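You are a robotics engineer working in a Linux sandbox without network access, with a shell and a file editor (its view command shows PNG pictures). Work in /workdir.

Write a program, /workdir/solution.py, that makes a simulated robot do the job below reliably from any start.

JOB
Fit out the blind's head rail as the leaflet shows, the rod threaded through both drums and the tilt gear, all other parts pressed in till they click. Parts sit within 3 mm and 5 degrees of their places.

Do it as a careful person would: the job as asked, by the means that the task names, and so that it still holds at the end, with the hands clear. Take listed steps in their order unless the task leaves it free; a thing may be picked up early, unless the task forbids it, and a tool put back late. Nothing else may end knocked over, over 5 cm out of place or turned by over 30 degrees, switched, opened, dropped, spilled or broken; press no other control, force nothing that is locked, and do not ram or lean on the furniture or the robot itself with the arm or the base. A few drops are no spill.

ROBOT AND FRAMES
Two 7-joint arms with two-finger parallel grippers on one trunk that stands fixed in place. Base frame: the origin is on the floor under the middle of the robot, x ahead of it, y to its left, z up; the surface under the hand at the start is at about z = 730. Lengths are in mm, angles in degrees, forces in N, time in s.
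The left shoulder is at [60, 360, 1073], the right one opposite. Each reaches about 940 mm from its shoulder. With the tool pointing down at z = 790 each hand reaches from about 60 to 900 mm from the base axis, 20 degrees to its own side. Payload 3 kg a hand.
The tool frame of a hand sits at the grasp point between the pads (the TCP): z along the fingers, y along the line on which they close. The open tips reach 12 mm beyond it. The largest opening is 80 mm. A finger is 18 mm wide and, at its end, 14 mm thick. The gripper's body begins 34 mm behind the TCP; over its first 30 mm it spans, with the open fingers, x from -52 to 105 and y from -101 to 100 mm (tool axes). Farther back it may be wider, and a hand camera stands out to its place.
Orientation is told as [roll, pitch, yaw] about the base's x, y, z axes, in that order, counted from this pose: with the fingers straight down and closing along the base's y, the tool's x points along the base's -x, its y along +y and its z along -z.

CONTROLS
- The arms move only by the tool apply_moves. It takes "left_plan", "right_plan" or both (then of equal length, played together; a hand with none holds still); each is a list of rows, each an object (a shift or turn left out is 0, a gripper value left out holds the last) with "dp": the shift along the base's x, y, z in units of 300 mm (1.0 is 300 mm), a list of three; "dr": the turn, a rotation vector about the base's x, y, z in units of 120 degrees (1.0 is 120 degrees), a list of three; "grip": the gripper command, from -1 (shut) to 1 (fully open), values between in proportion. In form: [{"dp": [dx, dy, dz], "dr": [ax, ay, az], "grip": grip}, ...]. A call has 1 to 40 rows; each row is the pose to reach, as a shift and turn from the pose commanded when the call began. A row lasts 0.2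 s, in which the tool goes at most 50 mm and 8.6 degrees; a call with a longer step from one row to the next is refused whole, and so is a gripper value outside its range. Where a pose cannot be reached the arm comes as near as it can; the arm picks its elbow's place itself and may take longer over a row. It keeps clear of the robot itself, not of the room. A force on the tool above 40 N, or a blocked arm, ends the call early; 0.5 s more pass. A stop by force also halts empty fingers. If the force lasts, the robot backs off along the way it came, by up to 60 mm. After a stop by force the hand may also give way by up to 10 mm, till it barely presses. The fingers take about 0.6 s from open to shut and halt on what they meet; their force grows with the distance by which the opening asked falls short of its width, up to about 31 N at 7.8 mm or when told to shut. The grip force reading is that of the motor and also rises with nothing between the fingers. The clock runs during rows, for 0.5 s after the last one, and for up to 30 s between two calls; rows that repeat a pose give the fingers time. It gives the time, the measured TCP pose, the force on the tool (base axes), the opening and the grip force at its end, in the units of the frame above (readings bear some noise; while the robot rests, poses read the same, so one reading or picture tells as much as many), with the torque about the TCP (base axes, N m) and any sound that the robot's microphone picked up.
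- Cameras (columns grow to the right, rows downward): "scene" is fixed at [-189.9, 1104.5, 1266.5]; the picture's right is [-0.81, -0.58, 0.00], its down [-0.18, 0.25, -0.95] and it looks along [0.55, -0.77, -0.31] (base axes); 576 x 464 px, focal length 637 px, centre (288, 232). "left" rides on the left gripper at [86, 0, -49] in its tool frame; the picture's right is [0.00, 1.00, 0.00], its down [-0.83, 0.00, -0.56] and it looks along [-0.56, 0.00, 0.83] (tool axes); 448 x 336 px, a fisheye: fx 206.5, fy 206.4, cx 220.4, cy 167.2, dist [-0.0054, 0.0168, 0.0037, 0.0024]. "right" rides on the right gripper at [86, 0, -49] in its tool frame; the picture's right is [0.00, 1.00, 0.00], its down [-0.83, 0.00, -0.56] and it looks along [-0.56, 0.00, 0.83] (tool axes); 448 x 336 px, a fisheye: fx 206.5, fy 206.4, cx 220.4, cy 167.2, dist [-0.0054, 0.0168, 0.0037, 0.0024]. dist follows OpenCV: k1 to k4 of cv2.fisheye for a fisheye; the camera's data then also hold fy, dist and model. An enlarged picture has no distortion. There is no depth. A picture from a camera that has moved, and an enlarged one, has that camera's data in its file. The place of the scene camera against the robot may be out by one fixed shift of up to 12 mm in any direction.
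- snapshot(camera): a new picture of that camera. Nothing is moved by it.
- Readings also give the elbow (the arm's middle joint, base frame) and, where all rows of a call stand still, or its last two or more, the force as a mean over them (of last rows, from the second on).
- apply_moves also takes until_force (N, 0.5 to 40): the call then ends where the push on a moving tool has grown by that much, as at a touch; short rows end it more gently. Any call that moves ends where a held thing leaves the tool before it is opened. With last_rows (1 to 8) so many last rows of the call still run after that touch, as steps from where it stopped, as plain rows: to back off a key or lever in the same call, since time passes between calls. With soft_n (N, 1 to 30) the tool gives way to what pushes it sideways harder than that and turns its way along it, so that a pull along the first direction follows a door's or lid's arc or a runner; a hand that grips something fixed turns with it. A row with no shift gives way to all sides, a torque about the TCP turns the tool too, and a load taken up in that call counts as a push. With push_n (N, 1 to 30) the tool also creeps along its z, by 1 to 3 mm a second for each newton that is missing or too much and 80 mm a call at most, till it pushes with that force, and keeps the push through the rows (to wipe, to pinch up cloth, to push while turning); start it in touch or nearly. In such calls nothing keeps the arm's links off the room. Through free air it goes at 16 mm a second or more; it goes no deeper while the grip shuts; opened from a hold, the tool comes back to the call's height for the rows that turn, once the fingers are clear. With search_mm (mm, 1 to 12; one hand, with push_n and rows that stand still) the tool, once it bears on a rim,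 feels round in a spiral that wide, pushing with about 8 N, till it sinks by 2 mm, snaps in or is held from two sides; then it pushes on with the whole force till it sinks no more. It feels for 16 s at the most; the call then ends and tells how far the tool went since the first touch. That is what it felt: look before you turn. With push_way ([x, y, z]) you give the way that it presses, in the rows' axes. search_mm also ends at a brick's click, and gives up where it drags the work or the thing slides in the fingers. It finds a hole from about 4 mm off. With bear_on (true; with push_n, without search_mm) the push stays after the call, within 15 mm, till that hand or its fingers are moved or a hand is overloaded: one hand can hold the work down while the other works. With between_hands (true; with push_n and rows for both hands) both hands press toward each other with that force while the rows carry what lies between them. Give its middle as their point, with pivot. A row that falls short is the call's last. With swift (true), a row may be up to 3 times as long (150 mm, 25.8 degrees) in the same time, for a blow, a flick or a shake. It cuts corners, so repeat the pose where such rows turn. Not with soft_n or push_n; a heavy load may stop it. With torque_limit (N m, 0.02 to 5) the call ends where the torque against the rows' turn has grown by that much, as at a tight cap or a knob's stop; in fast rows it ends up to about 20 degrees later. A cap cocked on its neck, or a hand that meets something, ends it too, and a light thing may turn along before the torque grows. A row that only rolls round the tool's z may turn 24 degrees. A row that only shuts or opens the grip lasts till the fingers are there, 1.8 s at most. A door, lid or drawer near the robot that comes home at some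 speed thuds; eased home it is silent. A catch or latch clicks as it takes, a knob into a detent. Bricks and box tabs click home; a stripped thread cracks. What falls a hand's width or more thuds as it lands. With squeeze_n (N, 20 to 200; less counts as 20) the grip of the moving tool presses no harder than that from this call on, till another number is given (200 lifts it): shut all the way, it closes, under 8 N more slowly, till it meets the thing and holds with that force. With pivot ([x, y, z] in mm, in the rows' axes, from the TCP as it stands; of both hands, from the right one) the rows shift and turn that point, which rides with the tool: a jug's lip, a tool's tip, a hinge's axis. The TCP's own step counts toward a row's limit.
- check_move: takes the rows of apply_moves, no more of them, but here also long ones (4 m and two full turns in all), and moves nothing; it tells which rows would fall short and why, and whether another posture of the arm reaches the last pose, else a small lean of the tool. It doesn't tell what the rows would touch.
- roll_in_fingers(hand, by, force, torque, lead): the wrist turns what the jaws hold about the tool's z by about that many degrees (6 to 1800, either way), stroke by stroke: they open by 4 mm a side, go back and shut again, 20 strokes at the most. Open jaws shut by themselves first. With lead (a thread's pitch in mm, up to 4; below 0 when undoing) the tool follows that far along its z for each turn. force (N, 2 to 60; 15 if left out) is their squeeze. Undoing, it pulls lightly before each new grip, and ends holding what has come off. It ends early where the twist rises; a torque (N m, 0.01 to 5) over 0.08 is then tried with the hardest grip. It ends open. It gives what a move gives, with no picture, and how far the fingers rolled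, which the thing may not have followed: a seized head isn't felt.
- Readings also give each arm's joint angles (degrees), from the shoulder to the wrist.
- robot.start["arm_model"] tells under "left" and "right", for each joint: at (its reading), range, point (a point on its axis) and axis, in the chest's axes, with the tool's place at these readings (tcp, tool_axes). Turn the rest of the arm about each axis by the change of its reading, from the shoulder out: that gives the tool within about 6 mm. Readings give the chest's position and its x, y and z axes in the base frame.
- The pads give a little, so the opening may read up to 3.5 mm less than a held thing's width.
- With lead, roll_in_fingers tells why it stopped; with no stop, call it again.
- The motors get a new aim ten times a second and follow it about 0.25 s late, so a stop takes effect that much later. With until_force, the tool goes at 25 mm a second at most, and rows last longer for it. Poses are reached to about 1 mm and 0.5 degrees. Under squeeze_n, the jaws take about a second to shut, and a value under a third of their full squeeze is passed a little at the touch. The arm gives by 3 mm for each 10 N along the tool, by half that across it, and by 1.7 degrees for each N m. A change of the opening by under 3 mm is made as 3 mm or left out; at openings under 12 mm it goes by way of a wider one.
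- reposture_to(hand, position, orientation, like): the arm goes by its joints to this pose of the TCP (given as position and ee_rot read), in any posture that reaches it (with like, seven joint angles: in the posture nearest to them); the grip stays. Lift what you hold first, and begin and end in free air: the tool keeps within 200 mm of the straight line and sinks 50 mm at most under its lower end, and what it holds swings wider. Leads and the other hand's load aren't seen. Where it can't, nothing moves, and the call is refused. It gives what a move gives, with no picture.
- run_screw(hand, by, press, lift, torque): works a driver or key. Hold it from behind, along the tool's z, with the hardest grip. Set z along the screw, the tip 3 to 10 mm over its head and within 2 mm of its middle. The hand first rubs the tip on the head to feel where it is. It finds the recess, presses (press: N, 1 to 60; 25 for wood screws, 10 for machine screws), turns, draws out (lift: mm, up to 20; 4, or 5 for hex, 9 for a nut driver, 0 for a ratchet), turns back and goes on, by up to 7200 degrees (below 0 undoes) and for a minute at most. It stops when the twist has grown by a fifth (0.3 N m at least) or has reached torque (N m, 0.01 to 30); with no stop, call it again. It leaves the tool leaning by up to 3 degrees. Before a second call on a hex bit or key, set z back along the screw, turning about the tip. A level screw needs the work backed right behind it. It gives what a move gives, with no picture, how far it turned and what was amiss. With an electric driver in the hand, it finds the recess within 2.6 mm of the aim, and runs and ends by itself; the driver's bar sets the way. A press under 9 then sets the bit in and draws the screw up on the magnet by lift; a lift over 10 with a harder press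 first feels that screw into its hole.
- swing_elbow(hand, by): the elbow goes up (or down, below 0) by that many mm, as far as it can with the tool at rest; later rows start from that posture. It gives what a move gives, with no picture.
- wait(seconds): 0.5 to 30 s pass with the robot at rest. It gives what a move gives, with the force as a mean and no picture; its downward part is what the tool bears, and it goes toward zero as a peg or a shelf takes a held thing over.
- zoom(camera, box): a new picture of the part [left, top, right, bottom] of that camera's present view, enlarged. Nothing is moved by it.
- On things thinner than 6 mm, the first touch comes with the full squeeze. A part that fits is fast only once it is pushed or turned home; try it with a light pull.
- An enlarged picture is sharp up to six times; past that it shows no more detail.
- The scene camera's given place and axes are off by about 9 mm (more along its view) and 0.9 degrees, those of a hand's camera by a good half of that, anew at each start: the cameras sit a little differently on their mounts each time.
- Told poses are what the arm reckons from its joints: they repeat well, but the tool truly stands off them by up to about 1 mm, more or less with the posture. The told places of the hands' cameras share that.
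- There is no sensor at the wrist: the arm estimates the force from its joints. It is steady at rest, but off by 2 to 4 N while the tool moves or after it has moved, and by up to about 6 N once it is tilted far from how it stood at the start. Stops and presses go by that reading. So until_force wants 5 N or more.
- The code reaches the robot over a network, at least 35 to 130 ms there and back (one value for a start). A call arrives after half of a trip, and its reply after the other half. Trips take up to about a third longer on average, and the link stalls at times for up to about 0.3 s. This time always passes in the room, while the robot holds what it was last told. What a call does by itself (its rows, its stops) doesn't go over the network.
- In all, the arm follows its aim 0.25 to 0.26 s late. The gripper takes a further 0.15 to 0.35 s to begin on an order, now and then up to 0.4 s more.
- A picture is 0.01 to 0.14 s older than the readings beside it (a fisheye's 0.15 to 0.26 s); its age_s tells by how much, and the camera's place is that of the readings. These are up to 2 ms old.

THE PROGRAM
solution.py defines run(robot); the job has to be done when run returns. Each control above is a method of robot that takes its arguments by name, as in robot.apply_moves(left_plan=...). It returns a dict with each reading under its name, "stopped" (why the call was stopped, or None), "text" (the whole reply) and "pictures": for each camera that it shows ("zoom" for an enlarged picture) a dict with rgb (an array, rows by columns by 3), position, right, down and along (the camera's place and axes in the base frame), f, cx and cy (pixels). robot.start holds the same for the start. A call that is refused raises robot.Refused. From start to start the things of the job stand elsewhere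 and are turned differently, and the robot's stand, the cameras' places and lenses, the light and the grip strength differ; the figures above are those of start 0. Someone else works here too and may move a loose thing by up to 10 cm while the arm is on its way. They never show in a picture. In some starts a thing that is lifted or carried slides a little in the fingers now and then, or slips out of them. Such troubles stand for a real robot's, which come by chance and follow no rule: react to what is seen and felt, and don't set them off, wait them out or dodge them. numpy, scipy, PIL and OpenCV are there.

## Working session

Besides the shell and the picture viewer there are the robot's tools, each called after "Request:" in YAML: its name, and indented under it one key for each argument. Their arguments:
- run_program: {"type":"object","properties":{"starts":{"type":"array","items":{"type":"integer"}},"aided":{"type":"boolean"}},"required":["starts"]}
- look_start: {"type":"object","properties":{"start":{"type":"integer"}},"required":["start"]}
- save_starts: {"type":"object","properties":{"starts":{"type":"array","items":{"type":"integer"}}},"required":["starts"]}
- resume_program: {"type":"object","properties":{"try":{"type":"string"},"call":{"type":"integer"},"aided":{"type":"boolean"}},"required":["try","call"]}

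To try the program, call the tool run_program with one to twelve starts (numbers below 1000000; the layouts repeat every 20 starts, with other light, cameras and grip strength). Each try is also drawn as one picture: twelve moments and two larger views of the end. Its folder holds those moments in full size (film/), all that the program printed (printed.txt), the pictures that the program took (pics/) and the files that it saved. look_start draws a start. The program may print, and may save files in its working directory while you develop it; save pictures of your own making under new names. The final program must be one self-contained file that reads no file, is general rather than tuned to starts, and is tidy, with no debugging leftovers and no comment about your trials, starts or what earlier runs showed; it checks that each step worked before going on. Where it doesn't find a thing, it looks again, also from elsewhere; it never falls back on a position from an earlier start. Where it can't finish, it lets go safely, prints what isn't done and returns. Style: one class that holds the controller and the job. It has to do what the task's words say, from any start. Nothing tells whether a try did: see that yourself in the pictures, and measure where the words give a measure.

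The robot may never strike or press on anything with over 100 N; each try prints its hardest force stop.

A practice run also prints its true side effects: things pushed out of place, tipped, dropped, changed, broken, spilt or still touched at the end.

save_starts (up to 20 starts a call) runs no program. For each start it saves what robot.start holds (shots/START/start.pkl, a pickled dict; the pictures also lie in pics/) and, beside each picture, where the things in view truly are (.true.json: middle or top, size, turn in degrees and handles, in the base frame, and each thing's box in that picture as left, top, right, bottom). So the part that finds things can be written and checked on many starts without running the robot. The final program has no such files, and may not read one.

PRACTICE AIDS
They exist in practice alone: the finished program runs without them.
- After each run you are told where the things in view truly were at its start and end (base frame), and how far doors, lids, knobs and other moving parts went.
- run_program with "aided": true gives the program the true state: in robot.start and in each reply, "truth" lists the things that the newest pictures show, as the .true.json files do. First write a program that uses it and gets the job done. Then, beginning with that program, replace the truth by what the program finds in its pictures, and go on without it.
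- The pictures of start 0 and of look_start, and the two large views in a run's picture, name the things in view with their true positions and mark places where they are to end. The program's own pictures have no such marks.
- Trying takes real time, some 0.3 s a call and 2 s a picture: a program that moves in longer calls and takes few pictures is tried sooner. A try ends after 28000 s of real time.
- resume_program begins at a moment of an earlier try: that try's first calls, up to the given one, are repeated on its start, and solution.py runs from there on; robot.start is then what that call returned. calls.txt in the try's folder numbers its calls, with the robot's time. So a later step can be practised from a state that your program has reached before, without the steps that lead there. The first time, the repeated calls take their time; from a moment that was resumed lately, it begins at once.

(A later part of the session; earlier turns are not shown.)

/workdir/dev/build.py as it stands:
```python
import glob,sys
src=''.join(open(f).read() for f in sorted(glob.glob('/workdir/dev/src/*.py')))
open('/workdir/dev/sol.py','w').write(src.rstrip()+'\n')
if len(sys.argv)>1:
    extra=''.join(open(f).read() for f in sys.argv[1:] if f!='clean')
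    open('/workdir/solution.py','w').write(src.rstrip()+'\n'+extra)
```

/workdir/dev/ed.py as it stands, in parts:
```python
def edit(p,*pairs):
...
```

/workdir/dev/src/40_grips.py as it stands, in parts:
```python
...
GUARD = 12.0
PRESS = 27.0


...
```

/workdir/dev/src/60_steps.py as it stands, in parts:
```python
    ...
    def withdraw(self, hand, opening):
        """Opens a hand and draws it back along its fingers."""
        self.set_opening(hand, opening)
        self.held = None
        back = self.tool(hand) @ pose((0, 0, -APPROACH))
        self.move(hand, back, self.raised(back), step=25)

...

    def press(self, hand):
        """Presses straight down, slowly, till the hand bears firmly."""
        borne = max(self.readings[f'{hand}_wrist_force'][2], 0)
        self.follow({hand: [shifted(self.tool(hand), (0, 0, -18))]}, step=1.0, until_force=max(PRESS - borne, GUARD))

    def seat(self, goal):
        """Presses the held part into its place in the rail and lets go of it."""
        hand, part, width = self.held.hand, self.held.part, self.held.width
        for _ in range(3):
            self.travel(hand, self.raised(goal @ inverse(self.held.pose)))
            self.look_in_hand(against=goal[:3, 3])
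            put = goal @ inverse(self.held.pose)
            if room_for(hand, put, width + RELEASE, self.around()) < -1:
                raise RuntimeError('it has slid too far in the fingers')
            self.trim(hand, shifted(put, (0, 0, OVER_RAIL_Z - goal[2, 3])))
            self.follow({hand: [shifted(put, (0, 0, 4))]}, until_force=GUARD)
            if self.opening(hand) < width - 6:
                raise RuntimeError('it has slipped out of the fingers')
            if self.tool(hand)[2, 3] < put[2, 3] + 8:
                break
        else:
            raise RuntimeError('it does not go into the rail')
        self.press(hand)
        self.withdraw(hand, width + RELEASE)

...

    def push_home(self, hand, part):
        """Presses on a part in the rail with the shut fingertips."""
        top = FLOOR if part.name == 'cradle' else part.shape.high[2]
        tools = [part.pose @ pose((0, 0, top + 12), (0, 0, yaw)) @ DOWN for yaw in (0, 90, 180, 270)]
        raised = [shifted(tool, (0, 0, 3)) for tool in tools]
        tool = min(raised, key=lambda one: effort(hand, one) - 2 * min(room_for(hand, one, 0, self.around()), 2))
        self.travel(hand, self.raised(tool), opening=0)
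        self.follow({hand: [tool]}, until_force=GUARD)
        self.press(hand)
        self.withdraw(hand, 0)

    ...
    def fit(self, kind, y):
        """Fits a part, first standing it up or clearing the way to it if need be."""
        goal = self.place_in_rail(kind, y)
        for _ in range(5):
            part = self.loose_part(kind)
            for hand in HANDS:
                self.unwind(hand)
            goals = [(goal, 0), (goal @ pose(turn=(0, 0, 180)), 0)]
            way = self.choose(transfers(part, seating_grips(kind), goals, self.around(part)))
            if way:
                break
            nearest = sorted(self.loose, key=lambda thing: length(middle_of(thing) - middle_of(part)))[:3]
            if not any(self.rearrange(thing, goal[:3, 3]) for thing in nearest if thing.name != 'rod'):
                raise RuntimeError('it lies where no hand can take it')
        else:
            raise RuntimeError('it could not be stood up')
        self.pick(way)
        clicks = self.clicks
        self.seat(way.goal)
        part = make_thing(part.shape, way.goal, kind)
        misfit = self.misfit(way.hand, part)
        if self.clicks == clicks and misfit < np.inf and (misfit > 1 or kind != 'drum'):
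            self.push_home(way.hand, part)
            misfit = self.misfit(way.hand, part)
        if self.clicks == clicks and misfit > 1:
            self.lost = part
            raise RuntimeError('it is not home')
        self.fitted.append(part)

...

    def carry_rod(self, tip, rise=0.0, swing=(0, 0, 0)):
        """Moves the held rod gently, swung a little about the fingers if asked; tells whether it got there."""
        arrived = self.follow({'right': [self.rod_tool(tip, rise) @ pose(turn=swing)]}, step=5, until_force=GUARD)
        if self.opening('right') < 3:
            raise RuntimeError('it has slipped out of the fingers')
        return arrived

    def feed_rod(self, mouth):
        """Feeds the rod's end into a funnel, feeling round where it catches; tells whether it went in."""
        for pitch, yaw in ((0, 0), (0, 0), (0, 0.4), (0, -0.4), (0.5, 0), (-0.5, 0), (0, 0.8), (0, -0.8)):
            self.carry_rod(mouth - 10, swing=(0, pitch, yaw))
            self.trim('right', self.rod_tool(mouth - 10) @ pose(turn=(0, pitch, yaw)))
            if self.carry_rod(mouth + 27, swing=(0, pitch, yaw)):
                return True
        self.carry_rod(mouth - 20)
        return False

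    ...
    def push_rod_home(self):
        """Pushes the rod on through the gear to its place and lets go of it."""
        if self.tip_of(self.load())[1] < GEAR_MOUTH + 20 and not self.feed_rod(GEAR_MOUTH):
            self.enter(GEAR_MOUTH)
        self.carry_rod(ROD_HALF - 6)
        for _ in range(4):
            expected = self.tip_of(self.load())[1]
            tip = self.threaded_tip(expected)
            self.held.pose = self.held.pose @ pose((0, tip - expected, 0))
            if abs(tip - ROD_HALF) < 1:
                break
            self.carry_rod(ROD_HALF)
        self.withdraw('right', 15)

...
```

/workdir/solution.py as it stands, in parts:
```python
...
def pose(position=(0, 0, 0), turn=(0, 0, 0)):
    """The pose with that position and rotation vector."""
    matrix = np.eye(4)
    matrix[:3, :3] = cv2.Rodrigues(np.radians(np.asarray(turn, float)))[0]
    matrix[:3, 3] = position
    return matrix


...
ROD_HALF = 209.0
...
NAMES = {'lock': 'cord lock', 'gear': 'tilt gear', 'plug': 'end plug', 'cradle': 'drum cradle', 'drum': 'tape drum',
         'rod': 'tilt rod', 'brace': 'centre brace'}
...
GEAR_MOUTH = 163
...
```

```bash
cd /workdir && python3 dev/sm.py 014; cat dev/ed.py; cat dev/sm.py
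```

```text
014_start0  |23 lo MOVE* |73 ge* |90 pl g102* |106 cr* |122 cru* |140 dr |157 dr |174 ro 200.1 209.5 210.0 |228 br* |245 pl* real 648 sim 464.9
014_start1  |23 lo* |67 ge* |84 pl* |100 cr* |116 cr* |132 dr |148 dr |165 ro g200 g205 g210 g215 g220 g225 198.6 208.5 209.8 |238 br g251* PUSH |261 pl* real 728 sim 520.9
014_start13  |23 lo g56 MOVE* |74 ge* |91 pl* |107 cr* |123 cru* |141 dr |158 dr |174 ro 203.4 208.8 210.0 |228 br* |245 pl* real 670 sim 496.4
014_start17  |23 lo* |68 ge* |85 plu MOVE* mf0.64@116 |116 cr* |132 cru* |151 dr |167 dr |188 ro g229 202.1 208.5 210.0 |242 br* |259 pl* real 711 sim 524.2
def edit(p,*pairs):
    p='/workdir/dev/src/'+p; s=open(p).read()
    for a,b in pairs:
        if isinstance(a,tuple):
            i=s.index(a[0]); j=s.index(a[1],i) if a[1] else len(s); s=s[:i]+b+s[j:]
        else:
            assert s.count(a)==1,(p,a,s.count(a)); s=s.replace(a,b)
    open(p,'w').write(s)
"""Compact summary of dev runs."""
import sys,glob,re
for pat in sys.argv[1:]:
  for d in sorted(glob.glob(f'/workdir/runs/{pat}*')):
    T=open(d+'/log.txt').read().split('\n'); out=[]
    for l in T:
        n=l.split(']')[0][1:]
        if 'STEP' in l: out.append(f' |{n} '+l.split()[2][:2])
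        elif 'heard' in l: out.append('*' if 'snap' in l and 'thud' not in l else ' '+re.search(r'heard[^\]]*',l).group(0)+'@'+n)
        if 'passed its limit' in l: out.append(f' LIMIT@{n}')
        if 'out of reach' in l and 'check' not in l: out.append(f' oor@{n}')
        if 'rearrange -> True' in l: out.append(' MOVE')
        if 'push_home' in l: out.append(' PUSH')
        if 'REFUSED' in l: out.append(f' REFUSED@{n}')
        if 'reposture ' in l: out.append('u')
        if 'PRINT' in l and 'fitted out' not in l: out.append(f' !{n}:'+l.split('PRINT')[1][:60])
        m=re.search(r'misfit -> (\S+)',l)
        if m and float(m.group(1))>0.6: out.append(f' mf{m.group(1)}@{n}')
        m=re.search(r'threaded_tip -> (\S+)',l)
        if m: out.append(f' {float(m.group(1)):.1f}')
        if 'uf' in l or "'until_force': 12" in l:
            if 'stopped' in l: out.append(f' g{n}')
        if l.split(' ')[1:2]==['real']: out.append(' '+l.split('] ')[1])
    print(d.split('/')[-1],''.join(out))
```

```bash
cd /workdir && cat dev/src/10_geom.py && sed -n 1,230p dev/src/30_vision.py
```

```text
"""Fit out a blind's head rail with two arms.

Every thing of the job is modelled as a union of convex pieces. The models are matched to the
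edges in the hand cameras' pictures to find the things, and they also serve to plan grasps that
touch nothing else. Lengths are in mm, angles in degrees, forces in N; poses are 4 x 4 matrices.
"""
import contextlib
import heapq
import itertools
from collections import Counter
from types import SimpleNamespace

import cv2
import numpy as np
from numpy.lib.stride_tricks import sliding_window_view
from scipy.spatial import ConvexHull
from scipy.spatial.transform import Rotation


# ---------------------------------------------------------------- poses

def pose(position=(0, 0, 0), turn=(0, 0, 0)):
    """The pose with that position and rotation vector."""
    matrix = np.eye(4)
    matrix[:3, :3] = cv2.Rodrigues(np.radians(np.asarray(turn, float)))[0]
    matrix[:3, 3] = position
    return matrix


def inverse(matrix):
    return np.linalg.inv(matrix)


def carry(matrix, points):
    return np.asarray(points, float) @ matrix[:3, :3].T + matrix[:3, 3]


def shifted(matrix, shift):
    return pose(shift) @ matrix


def turn_of(matrix):
    return Rotation.from_matrix(matrix[:3, :3]).as_rotvec(degrees=True)


def length(vector):
    return float(np.linalg.norm(vector))


def heading(vector):
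    return float(np.degrees(np.arctan2(vector[1], vector[0])))


def angle_between(a, b):
    return float(np.degrees(np.arccos(np.clip(np.dot(a, b) / length(a) / length(b), -1, 1))))


def tilt_of(matrix):
    return angle_between(matrix[:3, 2], (0, 0, 1))


# ---------------------------------------------------------------- shapes

def box(xs, ys, zs):
    return np.array(list(itertools.product(xs, ys, zs)), float)


def prism(section, ys):
    """A section given in (x, z), drawn out along y."""
    return np.array([(x, y, z) for x, z in section for y in ys], float)


def lathe(profile, z=0.0, sides=20):
    """A profile given in (y, radius), spun round a line along y at height z."""
    angles = np.arange(sides) * 2 * np.pi / sides
    return np.array([(r * np.cos(a), y, z + r * np.sin(a)) for y, r in profile for a in angles])


def both_sides(piece, axis=0):
    return [piece, piece * np.where(np.arange(3) == axis, -1, 1)]


def footed(half_x, half_y, top):
    """A block whose bottom edges are chamfered."""
    return np.vstack([box((2 - half_x, half_x - 2), (1 - half_y, half_y - 1), (0,)),
                      box((-half_x, half_x), (-half_y, half_y), (2, top))])


def depths(shape, points):
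    """How far points (in the shape's frame) lie outside each of its pieces; negative inside."""
    return np.maximum.reduceat(points @ shape.planes[:, :3].T + shape.planes[:, 3], shape.firsts, axis=1)


def make_shape(pieces, marks=(), plain=(), spacing=2.5):
    """A union of convex pieces, with points along its edges and on its skin.

    marks are flat prints that only show edges; plain pieces only hide things and take up room.
    """
    planes, edges, skin = [], [], []
    for number, corners in enumerate([*pieces, *plain, *marks]):
        hull = ConvexHull(corners)
        solid = number < len(pieces) + len(plain)
        if solid:
            planes.append(np.unique(hull.equations.round(5) + 0.0, axis=0))
            for a, b, c in corners[hull.simplices]:
                a, b, c = max(((a, b, c), (b, c, a), (c, a, b)), key=lambda t: length(t[1] - t[2]))
                us, vs = (np.linspace(0, 1, int(length(side) / (2 * spacing)) + 2) for side in (b - a, c - a))
                skin += [a + u * (b - a) + v * (c - a) for u in us for v in vs if u + v < 1.001]
        if solid and number >= len(pieces):
            continue
        normals = hull.equations[:, :3]
        for i, k in itertools.product(range(len(normals)), range(3)):
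            j = hull.neighbors[i, k]
            a, b = corners[np.delete(hull.simplices[i], k)]
            if j < i or normals[i] @ normals[j] > 0.9999 or length(b - a) < 1:
                continue
            count = max(1, round(length(b - a) / spacing))
            edges += [(a + (b - a) * (n + 0.5) / count, (b - a) / length(b - a), normals[i], normals[j])
                      for n in range(count)]
    corners = np.vstack([*pieces, *plain])
    shape = SimpleNamespace(
        pieces=[*pieces, *plain], corners=corners, low=corners.min(0), high=corners.max(0),
        middle=(corners.min(0) + corners.max(0)) / 2, planes=np.vstack(planes),
        firsts=np.cumsum([0] + [len(p) for p in planes[:-1]]), skin=np.unique(np.round(skin, 1), axis=0))
    edges = np.array(edges).reshape(-1, 4, 3)
    point, tangent, one, other = edges.transpose(1, 0, 2)
    cosine = np.sum(one * other, axis=1, keepdims=True)
    keep = np.ones(len(edges), bool)
    for face, beside in ((one, other), (other, one)):
        onward = beside - cosine * face
        onward /= np.linalg.norm(onward, axis=1, keepdims=True)
        keep &= depths(shape, point + 0.4 * onward - 0.03 * face).min(axis=1) > 0
    shape.edges, shape.sharp = edges[keep], cosine[keep, 0] < 0.85
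    return shape


def make_thing(shape, place, name=None):
    return SimpleNamespace(shape=shape, pose=place, name=name)


def middle_of(thing):
    return carry(thing.pose, thing.shape.middle)


def hidden(thing, points, eye):
    """Which of these points the thing hides from the eye."""
    shape, back = thing.shape, inverse(thing.pose)
    points, eye = carry(back, points), carry(back, eye)
    rays = points - eye
    along = np.clip(rays @ (shape.middle - eye) / np.sum(rays * rays, axis=1), 0, 1)
    near = np.linalg.norm(eye + along[:, None] * rays - shape.middle, axis=1) < length(shape.high - shape.middle)
    at_point = points[near] @ shape.planes[:, :3].T + shape.planes[:, 3] + 0.15
    at_eye = shape.planes[:, :3] @ eye + shape.planes[:, 3] + 0.15
    crossing = at_point / np.where(at_point == at_eye, 1e-9, at_point - at_eye)
    enters = np.where(at_point > 0, np.where(at_eye > 0, 2, crossing), 0)
    leaves = np.where((at_point <= 0) & (at_eye > 0), crossing, 1)
    near[near] = np.any(np.maximum.reduceat(enters, shape.firsts, axis=1)
                        < np.minimum.reduceat(leaves, shape.firsts, axis=1), axis=1)
    return near


def clearance(points, things, enough=12.0):
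    """The least distance from the points to the things, counted up to enough."""
    least = enough
    for thing in things:
        local = carry(inverse(thing.pose), points)
        local = local[np.all((local > thing.shape.low - least) & (local < thing.shape.high + least), axis=1)]
        if len(local):
            least = min(least, depths(thing.shape, local).min())
    return float(least)


# ---------------------------------------------------------------- matching shapes to pictures

SLACK = 0.8


def project(view, points):
    """Pixel positions of points of the base frame."""
    x, y, z = ((np.asarray(points, float) - view.eye[:3, 3]) @ view.eye[:3, :3]).T
    if view.lens is None:
        scale = 1 / np.maximum(z, 1e-3)
    else:
        radius = np.maximum(np.hypot(x, y), 1e-9)
        angle = np.arctan2(radius, z)
        scale = angle * np.polyval([*view.lens[::-1], 1], angle ** 2) / radius
    return np.stack([view.centre[0] + view.focal[0] * x * scale, view.centre[1] + view.focal[1] * y * scale], -1)


def in_frame(view, pixels, margin=3):
    inside = np.all((pixels > margin) & (pixels < np.array(view.rgb.shape[1::-1]) - 1 - margin), axis=-1)
    return inside if view.lens is None else inside & (np.linalg.norm(pixels - view.centre, axis=-1) < 1.05 * view.focal[0])


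def pixels_per_mm(view, point):
    return view.focal[0] / length(point - view.eye[:3, 3])


def sample(image, pixels):
    """The image's values at an array (rows by columns by 2) of pixel positions."""
    return cv2.remap(image, np.asarray(pixels, np.float32), None, cv2.INTER_LINEAR)


def edge_tensor(rgb):
    """The colour gradient's products (xx, xy, yy), in units of the picture's grain."""
    smooth = cv2.GaussianBlur(rgb.astype(np.float32), (0, 0), 1.0)
    gx, gy = (cv2.Sobel(smooth, -1, *order, scale=1 / 8) for order in ((1, 0), (0, 1)))
    tensor = np.dstack([(gx * gx).sum(2), (gx * gy).sum(2), (gy * gy).sum(2)])
    grain = np.sqrt(np.percentile(tensor[..., 0] + tensor[..., 2], 40))
    return tensor / np.float32(1.2 + 1.5 * grain) ** 2


def edge_strength(tensor, nx, ny):
    """The strength of edges that run square to the direction (nx, ny)."""
    xx, xy, yy = np.moveaxis(tensor, -1, 0)
    across = xx * nx * nx + 2 * xy * nx * ny + yy * ny * ny
    return np.sqrt(np.maximum(across - 3 * (xx + yy - across), 0))


def outline(shape, place, view, others=(), every=1):
    """The edge points of a shape that show in a view, their pixels, pixel normals and weights."""
    eye = view.eye[:3, 3]
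    point, tangent, one, other = shape.edges[::every].transpose(1, 0, 2)
    toward = carry(inverse(place), eye) - point
    front, back = np.sum(one * toward, axis=1) > 0, np.sum(other * toward, axis=1) > 0
    rim = front != back
    shown = rim | (front & shape.sharp[::every])
    point, tangent, rim = point[shown], tangent[shown], rim[shown]
    pixels = project(view, carry(place, point))
    run = project(view, carry(place, point + tangent)) - pixels
    size = np.linalg.norm(run, axis=1)
    shown = in_frame(view, pixels) & (size > 0.3 * pixels_per_mm(view, carry(place, shape.middle)))
    for thing in [make_thing(shape, place), *others]:
        shown[shown] = ~hidden(thing, carry(place, point[shown]), eye)
    normals = run[shown, ::-1] * (1, -1) / size[shown, None]
    return point[shown], pixels[shown], normals, np.where(rim[shown], 1.0, 0.35)


def edges_near(view, pixels, normals, reach):
    """Offsets along the normals, and how clearly an edge lies at each (0 to 1)."""
    offsets = np.arange(-np.ceil(reach) - 1, np.ceil(reach) + 2)
    tensor = sample(view.tensor, pixels[:, None] + offsets[:, None] * normals[:, None])
    strength = edge_strength(tensor, normals[:, :1], normals[:, 1:])
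    before, here, after = strength[:, :-2], strength[:, 1:-1], strength[:, 2:]
    peak = (here > before) & (here >= after) & (here > 0.7)
    exact = offsets[1:-1] + 0.5 * (before - after) / np.minimum(before - 2 * here + after, -1e-6)
    return exact, np.where(peak, here / (here + 1.5), 0)


def support(shape, place, view, others=()):
    """The weight of the shape's edge points that have an edge in the picture, and of all that show."""
    _, pixels, normals, weights = outline(shape, place, view, [*view.blinds, *others])
    if len(pixels) == 0:
        return np.zeros(2)
    tolerance = max(1.2, 0.6 * pixels_per_mm(view, carry(place, shape.middle)))
    offsets, clearness = edges_near(view, pixels, normals, tolerance + 1)
    found = np.max(clearness * (np.abs(offsets) < tolerance), axis=1)
    return np.array([weights @ np.minimum(2 * found, 1), weights.sum()])


def agreement(shape, place, views, others=()):
    """The share of the shape's edges that the pictures bear out."""
    places = [refine(shape, place, [view], (SLACK,) * 3 + (0,) * 3, others, (2, 1)) for view in views] if views[1:] else [place]
    found, shown = sum(support(shape, own, view, others) for own, view in zip(places, views))
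    return found / (shown + 3)


def fit_edges(sightings, spread, reaches, start=None):
    """The numbers that lay shapes' edges on those of the pictures.

    A sighting is (shape, view, placed, others): placed(numbers) is the shape's pose and the others
    may hide it. spread tells how far from zero each number is expected; reaches, how far (mm)
    edges are sought in each round.
    """
    numbers = np.zeros(len(spread)) if start is None else np.array(start, float)
    prior = np.diag(1 / np.square(np.maximum(spread, 1e-3)))
    for reach in reaches:
        lines = []
        for shape, view, placed, others in sightings:
            place = placed(numbers)
            points, pixels, normals, weights = outline(shape, place, view, others)
            if len(points) < 5:
                continue
            scale = pixels_per_mm(view, carry(place, points.mean(0)))
            width = max(reach * scale, 2.0)
            slopes = [np.sum((project(view, carry(placed(numbers + step), points)) - pixels) * normals, axis=1) * 100
                      for step in np.eye(len(numbers)) / 100]
            lines.append((np.transpose(slopes), *edges_near(view, pixels, normals, width),
                          weights / ((0.8 * scale) ** 2 + 2), width))
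        change = np.zeros(len(numbers))
        for narrowing in (0.6, 0.5, 0.4, 0.35):
            matrix, target = prior.copy(), -prior @ numbers
            for slopes, offsets, clearness, weights, width in lines:
                belief = clearness * np.exp(-0.5 * ((offsets - (slopes @ change)[:, None]) / (narrowing * width)) ** 2)
                best = np.arange(len(belief)), belief.argmax(axis=1)
                weighted = slopes.T * belief[best] * weights
                matrix += weighted @ slopes
                target += weighted @ offsets[best]
            change = np.linalg.solve(matrix, target)
        numbers = numbers + change
    return numbers


def refine(shape, place, views, spread, others=(), reaches=(4, 2, 1), slack=SLACK):
    """A pose improved by edges. spread: its doubt along and about its own axes, at its middle.

    Of several views each may be out by the slack, as the arm stands a little off its told pose.
    """
    centred, back = place @ pose(shape.middle), pose(-shape.middle)

    def placed(numbers, own=slice(0)):
        return centred @ pose(numbers[:3] + numbers[own].reshape(-1, 3).sum(0), numbers[3:6]) @ back

    sightings = [(shape, view, lambda n, k=k: placed(n, slice(6 + 3 * k, 9 + 3 * k)), [*view.blinds, *others])
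                 for k, view in enumerate(views)]
    return placed(fit_edges(sightings, [*spread] + [slack] * 3 * len(views) * (len(views) > 1), reaches))


def best_fit(shape, places, views, spread, others=(), reaches=(4, 2, 1)):
    """Of several poses, each refined, the one that the pictures bear out best, and how well."""
    fits = [refine(shape, place, views, spread, others, reaches) for place in places]
    return max(((fit, agreement(shape, fit, views, others)) for fit in fits), key=lambda pair: pair[1])


# ---------------------------------------------------------------- colours

TINTS = {  # log(red / green), log(blue / green), their spreads, and the range of brightness
    'board': (-0.45, -0.23, 0.20, 0.16, 0, 255),
    'table': (0.17, -0.27, 0.13, 0.15, 70, 255),
    'lock': (0.55, -0.42, 0.22, 0.26, 15, 190),
    'gear': (0.07, -0.02, 0.13, 0.11, 0, 85),
    'plug': (0.04, -0.08, 0.08, 0.08, 105, 255),
    'cradle': (0.04, 0.00, 0.10, 0.09, 30, 205),
    'drum': (0.08, -0.25, 0.10, 0.13, 110, 255),
    'brace': (-0.60, 0.55, 0.40, 0.35, 0, 255),
    'rod': (0.15, -0.95, 0.22, 0.45, 30, 255),
    'leaflet': (0.05, -0.05, 0.06, 0.06, 150, 255),
}


def tints(rgb):
    logs = np.log(cv2.GaussianBlur(rgb.astype(np.float32), (0, 0), 0.8) + 6)
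    return logs[..., ::2] - logs[..., 1:2]


def likeness(view, kind):
    """For each pixel, how much it has the colour of that kind of thing (0 to 1)."""
    if kind not in view.colours:
        red, blue, red_spread, blue_spread, darkest, brightest = TINTS[kind]
        off = np.sum(np.square((tints(view.rgb) - view.cast - (red, blue)) / (red_spread, blue_spread)), axis=2)
        grey = view.rgb.mean(axis=2)
        lit = np.clip((grey - darkest) / 20 + 1, 0, 1) * np.clip((brightest - grey) / 20 + 1, 0, 1)
        view.colours[kind] = (lit / (1 + off ** 3 / 3)).astype(np.float32)
    return view.colours[kind]


def cast_of(view):
    """A camera's colour cast, from the green of the board."""
    green = tints(view.rgb)[likeness(view, 'board') > 0.8]
    return np.median(green, axis=0) - TINTS['board'][:2] if len(green) > 500 else np.zeros(2)


# ---------------------------------------------------------------- searching

SURE = 0.76


def seen_from_above(view, image, xs, ys, z):
    """An image of a view laid on the level z, with rows along x and columns along y."""
    grid = np.stack(np.broadcast_arrays(xs[:, None], ys, z), -1)
    return sample(image.astype(np.float32), project(view, grid.reshape(-1, 3)).reshape(len(xs), len(ys), 2))


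def search(shape, places, shifts, views, others=(), kind=None, cell=2.0, keep=8):
    """The best of the given poses, each moved by the best of the shifts, by edges and colour."""
    anchor = carry(places[0], shape.middle)
    inside = shape.middle + 0.9 * (shape.skin[::max(1, len(shape.skin) // 40)] - shape.middle)
    scores = np.zeros((len(places), len(shifts)))
    for view in views:
        zoom = min(1.0, 1 / (cell * pixels_per_mm(view, anchor)))
        moves = np.round((project(view, anchor + shifts) - project(view, [anchor])) * zoom).astype(int)
        pad = np.abs(moves).max()
        grow = np.ones((2 * int(1 / zoom) + 1,) * 2, np.uint8)
        layers = [cv2.dilate(edge_strength(view.tensor, np.cos(a), np.sin(a)).astype(np.float32), grow)
                  for a in np.arange(12) * np.pi / 12]
        layers = [layer / (layer + 2) for layer in layers] + ([likeness(view, kind)] if kind else [])
        layers = np.array([cv2.resize(cv2.GaussianBlur(layer, (0, 0), 0.7 / zoom), None, fx=zoom, fy=zoom,
                                      interpolation=cv2.INTER_AREA) for layer in layers])
        windows = sliding_window_view(np.pad(layers, ((0, 0), (pad, pad), (pad, pad))), (2 * pad + 1,) * 2, (1, 2))
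        corner = np.array(layers.shape[:0:-1]) - 1
        for score, place in zip(scores, places):
            _, pixels, normals, weights = outline(shape, place, view, others, every=2)
            bins = np.round(np.arctan2(normals[:, 1], normals[:, 0]) / np.pi * 12).astype(int) % 12
            weights = weights / (weights.sum() + 3)
            if kind:
                pixels = np.vstack([pixels, project(view, carry(place, inside))])
                bins = np.append(bins, [12] * len(inside))
                weights = np.append(weights, [0.5 / len(inside)] * len(inside))
            columns, rows = np.clip(((pixels + 0.5) * zoom).astype(int), 0, corner).T
            total = np.tensordot(weights.astype(np.float32), windows[bins, rows, columns], 1)
            score += total[moves[:, 1] + pad, moves[:, 0] + pad]
```

```bash
cd /workdir && sed -n 230,442p dev/src/30_vision.py
```

```text
            score += total[moves[:, 1] + pad, moves[:, 0] + pad]
    return [shifted(places[i], shifts[scores[i].argmax()]) for i in np.argsort(-scores.max(axis=1))[:keep]]


def shift_grid(span, step, levels=(0,)):
    side = np.arange(-span, span + step / 2, step)
    return box(side, side, levels)


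def board_from(views):
    """The pose of the green board, from its outline on its own level; None if it doesn't show."""
    xs, ys = np.arange(0, 1100, 4.0), np.arange(-900, 900, 4.0)
    green = np.max([seen_from_above(view, likeness(view, 'board'), xs, ys, BOARD_Z) for view in views], axis=0) > 0.5
    green = cv2.morphologyEx(green.astype(np.uint8), cv2.MORPH_OPEN, np.ones((3, 3), np.uint8))
    count, labels, stats, _ = cv2.connectedComponentsWithStats(cv2.dilate(green, np.ones((5, 5), np.uint8)))
    if count < 2:
        return None
    rows, columns = np.nonzero(green & (labels == 1 + stats[1:, cv2.CC_STAT_AREA].argmax()))
    middle, sides, turn = cv2.minAreaRect(np.column_stack([xs[rows], ys[columns]]).astype(np.float32))
    if np.any(np.abs(np.sort(sides) - (SHAPES['board'].high - SHAPES['board'].low)[:2]) > 40):
        return None
    turn += 90 * (sides[0] > sides[1])
    return pose((*middle, BOARD_Z), (0, 0, (turn + 90) % 180 - 90))


def plan_view(views, kind, xs, ys, z, known=()):
    """For each view, where on the level z it shows that kind's colour; NaN where it shows a known thing."""
    grid, layers = box(xs, ys, (z,)), []
    for view in views:
        eye = view.eye[:3, 3]
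        shown = in_frame(view, project(view, grid))
        for thing in [*view.blinds, *known]:
            foot = min(z, carry(thing.pose, thing.shape.corners)[:, 2].min() + 1)
            shown[shown] = ~hidden(thing, eye + (grid[shown] - eye) * (eye[2] - foot) / (eye[2] - z), eye)
        shown = cv2.erode(shown.reshape(len(xs), len(ys)).astype(np.uint8), np.ones((3, 3), np.uint8))
        layers.append(np.where(shown, seen_from_above(view, likeness(view, kind), xs, ys, z), np.nan))
    return np.array(layers, np.float32)


def most(layers):
    return np.nan_to_num(np.fmax.reduce(layers))


def area_round(board, margin, step):
    corners = carry(board.pose, board.shape.pieces[0])
    return [np.arange(corners[:, k].min() - margin, corners[:, k].max() + margin, step) for k in (0, 1)]


def likely_spots(views, kind, board, known, number):
    """The spots where something unknown stands on the board or the table, those of that kind's colour first."""
    xs, ys = area_round(board, 170, 5.0)
    z = BOARD_Z + 10
    beyond = np.abs(carry(inverse(board.pose), box(xs, ys, (z,)))[:, :2]) - board.shape.high[:2]
    beyond = beyond.max(axis=1).reshape(len(xs), len(ys))
    green, wood = (plan_view(views, name, xs, ys, z) for name in ('board', 'table'))
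    ground = np.minimum(green + wood * (beyond > -22), 1)
    colour = plan_view(views, kind, xs, ys, z, known)
    unknown = 1 - ground + 0 * colour
    nearest = np.argmin([np.abs(ys - view.eye[1, 3]) for view in views], axis=0)
    standing = np.nan_to_num(np.fmin.reduce(unknown) + np.choose(nearest, unknown)) * (0.3 + most(colour)) / 2
    explained = np.maximum(most(ground), 0.9 * np.isnan(colour).all(axis=0), dtype=np.float32)
    radius = np.hypot(*np.mgrid[-14:15, -14:15]) * 5.0
    inside, ring = (np.float32(mask / mask.sum()) for mask in (radius < 21, (radius > 45) & (radius < 70)))
    score = cv2.filter2D(standing, -1, inside) * np.clip(2.5 * cv2.filter2D(explained, -1, ring) - 1, 0, 1) ** 2
    score, spots = cv2.GaussianBlur(score / (1 + np.maximum(beyond / 60, 0) ** 2), (0, 0), 1), []
    while len(spots) < number and score.max() > 0.015:
        row, column = np.unravel_index(score.argmax(), score.shape)
        spots.append(np.array([xs[row], ys[column], z]))
        cv2.circle(score, (int(column), int(row)), 8, 0, -1)
    return spots


def lying_turns(kind):
    """The ways that a part may lie, in groups from the most to the least likely."""
    flat = [(0, 0, 0)] if kind == 'drum' else [(90, 0, 0), (0, 90, 0), (0, 180, 0)]
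    heights = 1 - (np.arange(260) + 0.5) / 130
    slanted = [np.degrees(np.arccos(z)) * np.array([np.cos(2.4 * k), np.sin(2.4 * k), 0])
               for k, z in enumerate(heights) if np.cos(2.4 * k) > 0]
    for tilts, step in (([(0, 0, 0)], 6), (flat, 9), (slanted[:20], 13), (slanted[20:], 15)):
        yield [pose(turn=(0, 0, yaw)) @ pose(turn=tilt) for tilt in tilts
               for yaw in range(0, 360 if np.any(tilt) else 180, step)]


def resting(shape, turn, spot, level):
    """The pose with that turn whose middle is over the spot and whose lowest corner is on the level."""
    middle = carry(turn, shape.middle)
    return shifted(turn, (spot[0] - middle[0], spot[1] - middle[1], level - carry(turn, shape.corners)[:, 2].min()))


def colour_share(kind, place, views, others=()):
    """How much of a part's picture has the part's colour."""
    shape, values = SHAPES[kind], [0.0]
    points = carry(place, shape.middle + 0.9 * (shape.skin[::3] - shape.middle))
    for view in views:
        shown = in_frame(view, project(view, points))
        for thing in [*view.blinds, *others]:
            shown[shown] = ~hidden(thing, points[shown], view.eye[:3, 3])
        if shown.any():
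            values += list(sample(likeness(view, kind), project(view, points[shown])[None])[0])
    return float(np.mean(values))


def shows_colour(view, kind, spot):
    """Whether a patch of that kind's colour shows near the spot."""
    patch = max(3, round(12 * pixels_per_mm(view, spot)))
    pixels = project(view, spot + shift_grid(24, 6, (-15, 5, 25)))
    return sample(cv2.blur(likeness(view, kind), (patch, patch)), pixels[None]).max() > 0.35


def identify(kind, spot, views, others, groups=3):
    """The pose of a part of that kind near the spot, and how well the views bear it out."""
    shape, best = SHAPES[kind], (None, 0.0)
    if not any(shows_colour(view, kind, spot) for view in views):
        return best
    shifts = shift_grid(33, 2.2, (0, TABLE_Z - BOARD_Z) if groups < 4 else range(-18, 45, 9))
    for turns in itertools.islice(lying_turns(kind), groups):
        places = search(shape, [resting(shape, turn, spot, BOARD_Z) for turn in turns], shifts, views,
                        kind=kind, keep=5 + len(turns) // 50)
        place, score = best_fit(shape, places, views, (4, 4, 4, 6, 6, 6), others, (6, 4, 3, 2, 1.5, 1))
        stands = abs(clearance(carry(place, shape.skin), [thing for thing in others if thing.name != 'rests'])) < 6.5
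        if score > best[1] + 0.03 and stands and colour_share(kind, place, views, others) > 0.3:
            best = place, score
        if best[1] > SURE:
            break
    return best


def leaflet_from(views, board):
    """The pose of the leaning leaflet, from the foot of its white sheet, and how clear that is."""
    xs, ys = area_round(board, 450, 5.0)
    white, table = (most(plan_view(views, name, xs, ys, TABLE_Z)) for name in ('leaflet', 'table'))
    x, y = np.mgrid[-56:57, -56:57] * 5.0
    best = (-1.0, None)
    for yaw in np.radians(np.arange(-45, 46, 2)):
        ahead, aside = x * np.cos(yaw) + y * np.sin(yaw), np.abs(y * np.cos(yaw) - x * np.sin(yaw))
        sheet = (ahead > 0) & (ahead < 35) & (aside < 210)
        around = (ahead > -35) & (ahead < 25) & (aside < 260) & ~sheet
        score = cv2.filter2D(white - table, -1, np.float32(sheet / sheet.sum() - around / around.sum()))
        row, column = np.unravel_index(score.argmax(), score.shape)
        best = max(best, (score.max(), pose((xs[row], ys[column], TABLE_Z), (0, 0, np.degrees(yaw)))), key=lambda b: b[0])
    return refine(SHAPES['leaflet'], best[1], views, (5, 10, 0, 0, 0, 2), [board], (16, 10, 6, 4)), best[0]


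def rod_from(views, board, known):
    """The pose of the level rod, from the longest line of its colour; None if there is none."""
    xs, ys = area_round(board, 170, 3.0)
    z = BOARD_Z + 15
    rows, columns = np.nonzero(most(plan_view(views, 'rod', xs, ys, z, known)) > 0.4)
    points, best = np.column_stack([xs[rows], ys[columns]]), (0, None)
    for yaw in range(-90, 90) if len(points) else ():
        turn = pose(turn=(0, 0, yaw))
        across, along = (points @ turn[:2, :2]).T
        counts, lines = np.histogram(across, np.arange(across.min() - 3, across.max() + 9, 3))
        near = np.abs(across - lines[np.convolve(counts, (1, 1, 1), 'same').argmax()] - 1.5) < 6
        near &= np.abs(along - np.median(along[near])) < ROD_HALF + 60
        filled = len(np.unique(along[near] // 10)) + near.sum() / 100
        if filled > best[0]:
            best = filled, turn @ pose((across[near].mean(), np.percentile(along[near], (1, 99)).mean(), z))
    return best[1] if best[0] > 24 else None


def rod_on_colour(places, views):
    """Of many poses of the rod, the one whose axis has most of the rod's colour in the views."""
    places = np.array(places)
    points = places[:, None, :3, 3] + np.linspace(-ROD_HALF, ROD_HALF, 50)[:, None] * places[:, None, :3, 1]
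    scores = 0
    for view in views:
        colour = cv2.GaussianBlur(likeness(view, 'rod'), (0, 0), 4)
        scores += sample(colour, project(view, points.reshape(-1, 3)).reshape(len(places), -1, 2)).mean(axis=1)
    return places[scores.argmax()]


def rod_end(view, place, end):
    """How much farther along the rod's y the view shows that end of it (1 or -1) than the pose has it."""
    tip = carry(place, (0, end * ROD_HALF, 0))
    across = np.cross(place[:3, 1], tip - view.eye[:3, 3])
    steps, sides = np.arange(-45, 45, 0.25), np.arange(-10, 10.1, 0.25)
    points = tip + end * steps[:, None, None] * place[:3, 1] + sides[:, None] * across / length(across)
    strip = sample(view.rgb.astype(np.float32), project(view, points.reshape(-1, 3)).reshape(len(steps), len(sides), 2))
    yellow = strip[..., :2].min(axis=2) - strip[..., 2]
    yellow -= np.maximum(*(np.median(yellow[:, side * sides > 5], axis=1, keepdims=True) for side in (-1, 1)))
    along, aside = np.mgrid[-48:49, -24:25] * 0.25
    outside = np.maximum(along, np.abs(aside) - np.minimum(1 - 0.38 * along, 3.2))
    steps, allowed = steps[48:-48], 0
    for width, weights, ceiling in ((12.0, np.abs(aside) < 3.2, 35), (1.2, along > -7, 65)):
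        inner, outer = (weights * (side * outside > 0) * (np.abs(outside) < width) for side in (-1, 1))
        kernel = np.float32(inner / inner.sum() - outer / outer.sum())
        scores = cv2.matchTemplate(np.clip(yellow, 0, ceiling), kernel, cv2.TM_CCORR)
        best = steps[np.argmax(scores.max(axis=1) + allowed)]
        allowed = np.where(np.abs(steps - best) < 3, 0, -np.inf)
    return end * best


def settle(kind, place, views, others):
    """A found pose made exact with the knowledge that a level part rests on the board or the table."""
    shape = SHAPES[kind]
    if kind in ROUND:
        place = rolled_upright(shape, place)
    upright = np.arange(3) == np.abs(place[2, :3]).argmax()
    up = place[:3, :3] @ (upright * np.sign(place[2, :3]))
    turn = pose(turn=np.degrees(np.cross(up, (0, 0, 1)))) @ shifted(place, -place[:3, 3])
    levels = [resting(shape, turn, carry(place, shape.middle), level) for level in (TABLE_Z, BOARD_Z)]
    level = min(levels, key=lambda one: length(one[:3, 3] - place[:3, 3]))
    if angle_between(up, (0, 0, 1)) > 5 or length(carry(level, shape.middle) - carry(place, shape.middle)) > 5:
        return place
    return refine(shape, level, views, (*(3 * ~upright), *(3 * upright)), others, (3, 2, 1, 1))


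def rolled_upright(shape, place):
    """The same pose of a round thing, rolled about its axis so that its z points as far up as it can."""
    roll = np.degrees(np.arctan2(place[2, 0], place[2, 2]))
    return place @ pose(shape.middle, (0, roll, 0)) @ pose(-shape.middle)
```

```bash
cd /workdir/dev && python3 - <<'EOF'
from ed import edit
edit('40_grips.py', ("PRESS = 27.0\n", "FEED = 20.0\nPRESS = 29.0\n"))
edit('60_steps.py',
 ('''    def press(self, hand):
        """Presses straight down, slowly, till the hand bears firmly."""''', '''    def press(self, hand, force=PRESS):
        """Presses straight down, slowly, till the hand bears that force."""'''),
 ("until_force=max(PRESS - borne, GUARD))", "until_force=max(force - borne, GUARD))"),
 ("    def push_home(self, hand, part):", "    def push_home(self, hand, part, force=PRESS):"),
 ('''        self.press(hand)
        self.withdraw(hand, 0)''', '''        self.press(hand, force)
        self.withdraw(hand, 0)'''),
 ('''        if self.clicks == clicks and misfit < np.inf and (misfit > 1 or kind != 'drum'):
            self.push_home(way.hand, part)
            misfit = self.misfit(way.hand, part)
        if self.clicks == clicks and misfit > 1:
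            self.lost = part
            raise RuntimeError('it is not home')
''', '''        for force in (PRESS + 1, PRESS + 4):
            if self.clicks == clicks and misfit < np.inf and (misfit > 1 or kind != 'drum'):
                self.push_home(way.hand, part, force)
                misfit = self.misfit(way.hand, part)
        if self.clicks == clicks and misfit > 1:
            self.lost = part
            raise RuntimeError('it is not home')
        if self.clicks == clicks and kind != 'drum':
            print(f'{NAMES[kind]}: it sits in its place, but no click was heard')
'''),
 ("    def carry_rod(self, tip, rise=0.0, swing=(0, 0, 0)):", "    def carry_rod(self, tip, rise=0.0, swing=(0, 0, 0), force=GUARD):"),
 ("@ pose(turn=swing)]}, step=5, until_force=GUARD)", "@ pose(turn=swing)]}, step=3 if force > GUARD else 5, until_force=force)"),
 ('''        for pitch, yaw in ((0, 0), (0, 0), (0, 0.4), (0, -0.4), (0.5, 0), (-0.5, 0), (0, 0.8), (0, -0.8)):
''', '''        force = FEED if mouth == GEAR_MOUTH else GUARD
        for more, (pitch, yaw) in enumerate(((0, 0), (0, 0), (0, 0.4), (0, -0.4), (0.5, 0), (-0.5, 0), (0, 0.8), (0, -0.8))):
'''),
 ("            if self.carry_rod(mouth + 27, swing=(0, pitch, yaw)):", "            if self.carry_rod(mouth + 27, swing=(0, pitch, yaw), force=force + more):"),
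 ("        self.carry_rod(ROD_HALF - 6)\n", "        self.carry_rod(ROD_HALF - 6, force=FEED)\n"),
 ("            self.carry_rod(ROD_HALF)\n", "            self.carry_rod(ROD_HALF, force=FEED)\n"),
)
EOF
cd /workdir && python3 dev/build.py dev/rec.py dev/run_job.py && python3 -m py_compile solution.py && nproc && free -g | head -2
```

```text
2
               total        used        free      shared  buff/cache   available
Mem:               3           0           3           0           0           3
```

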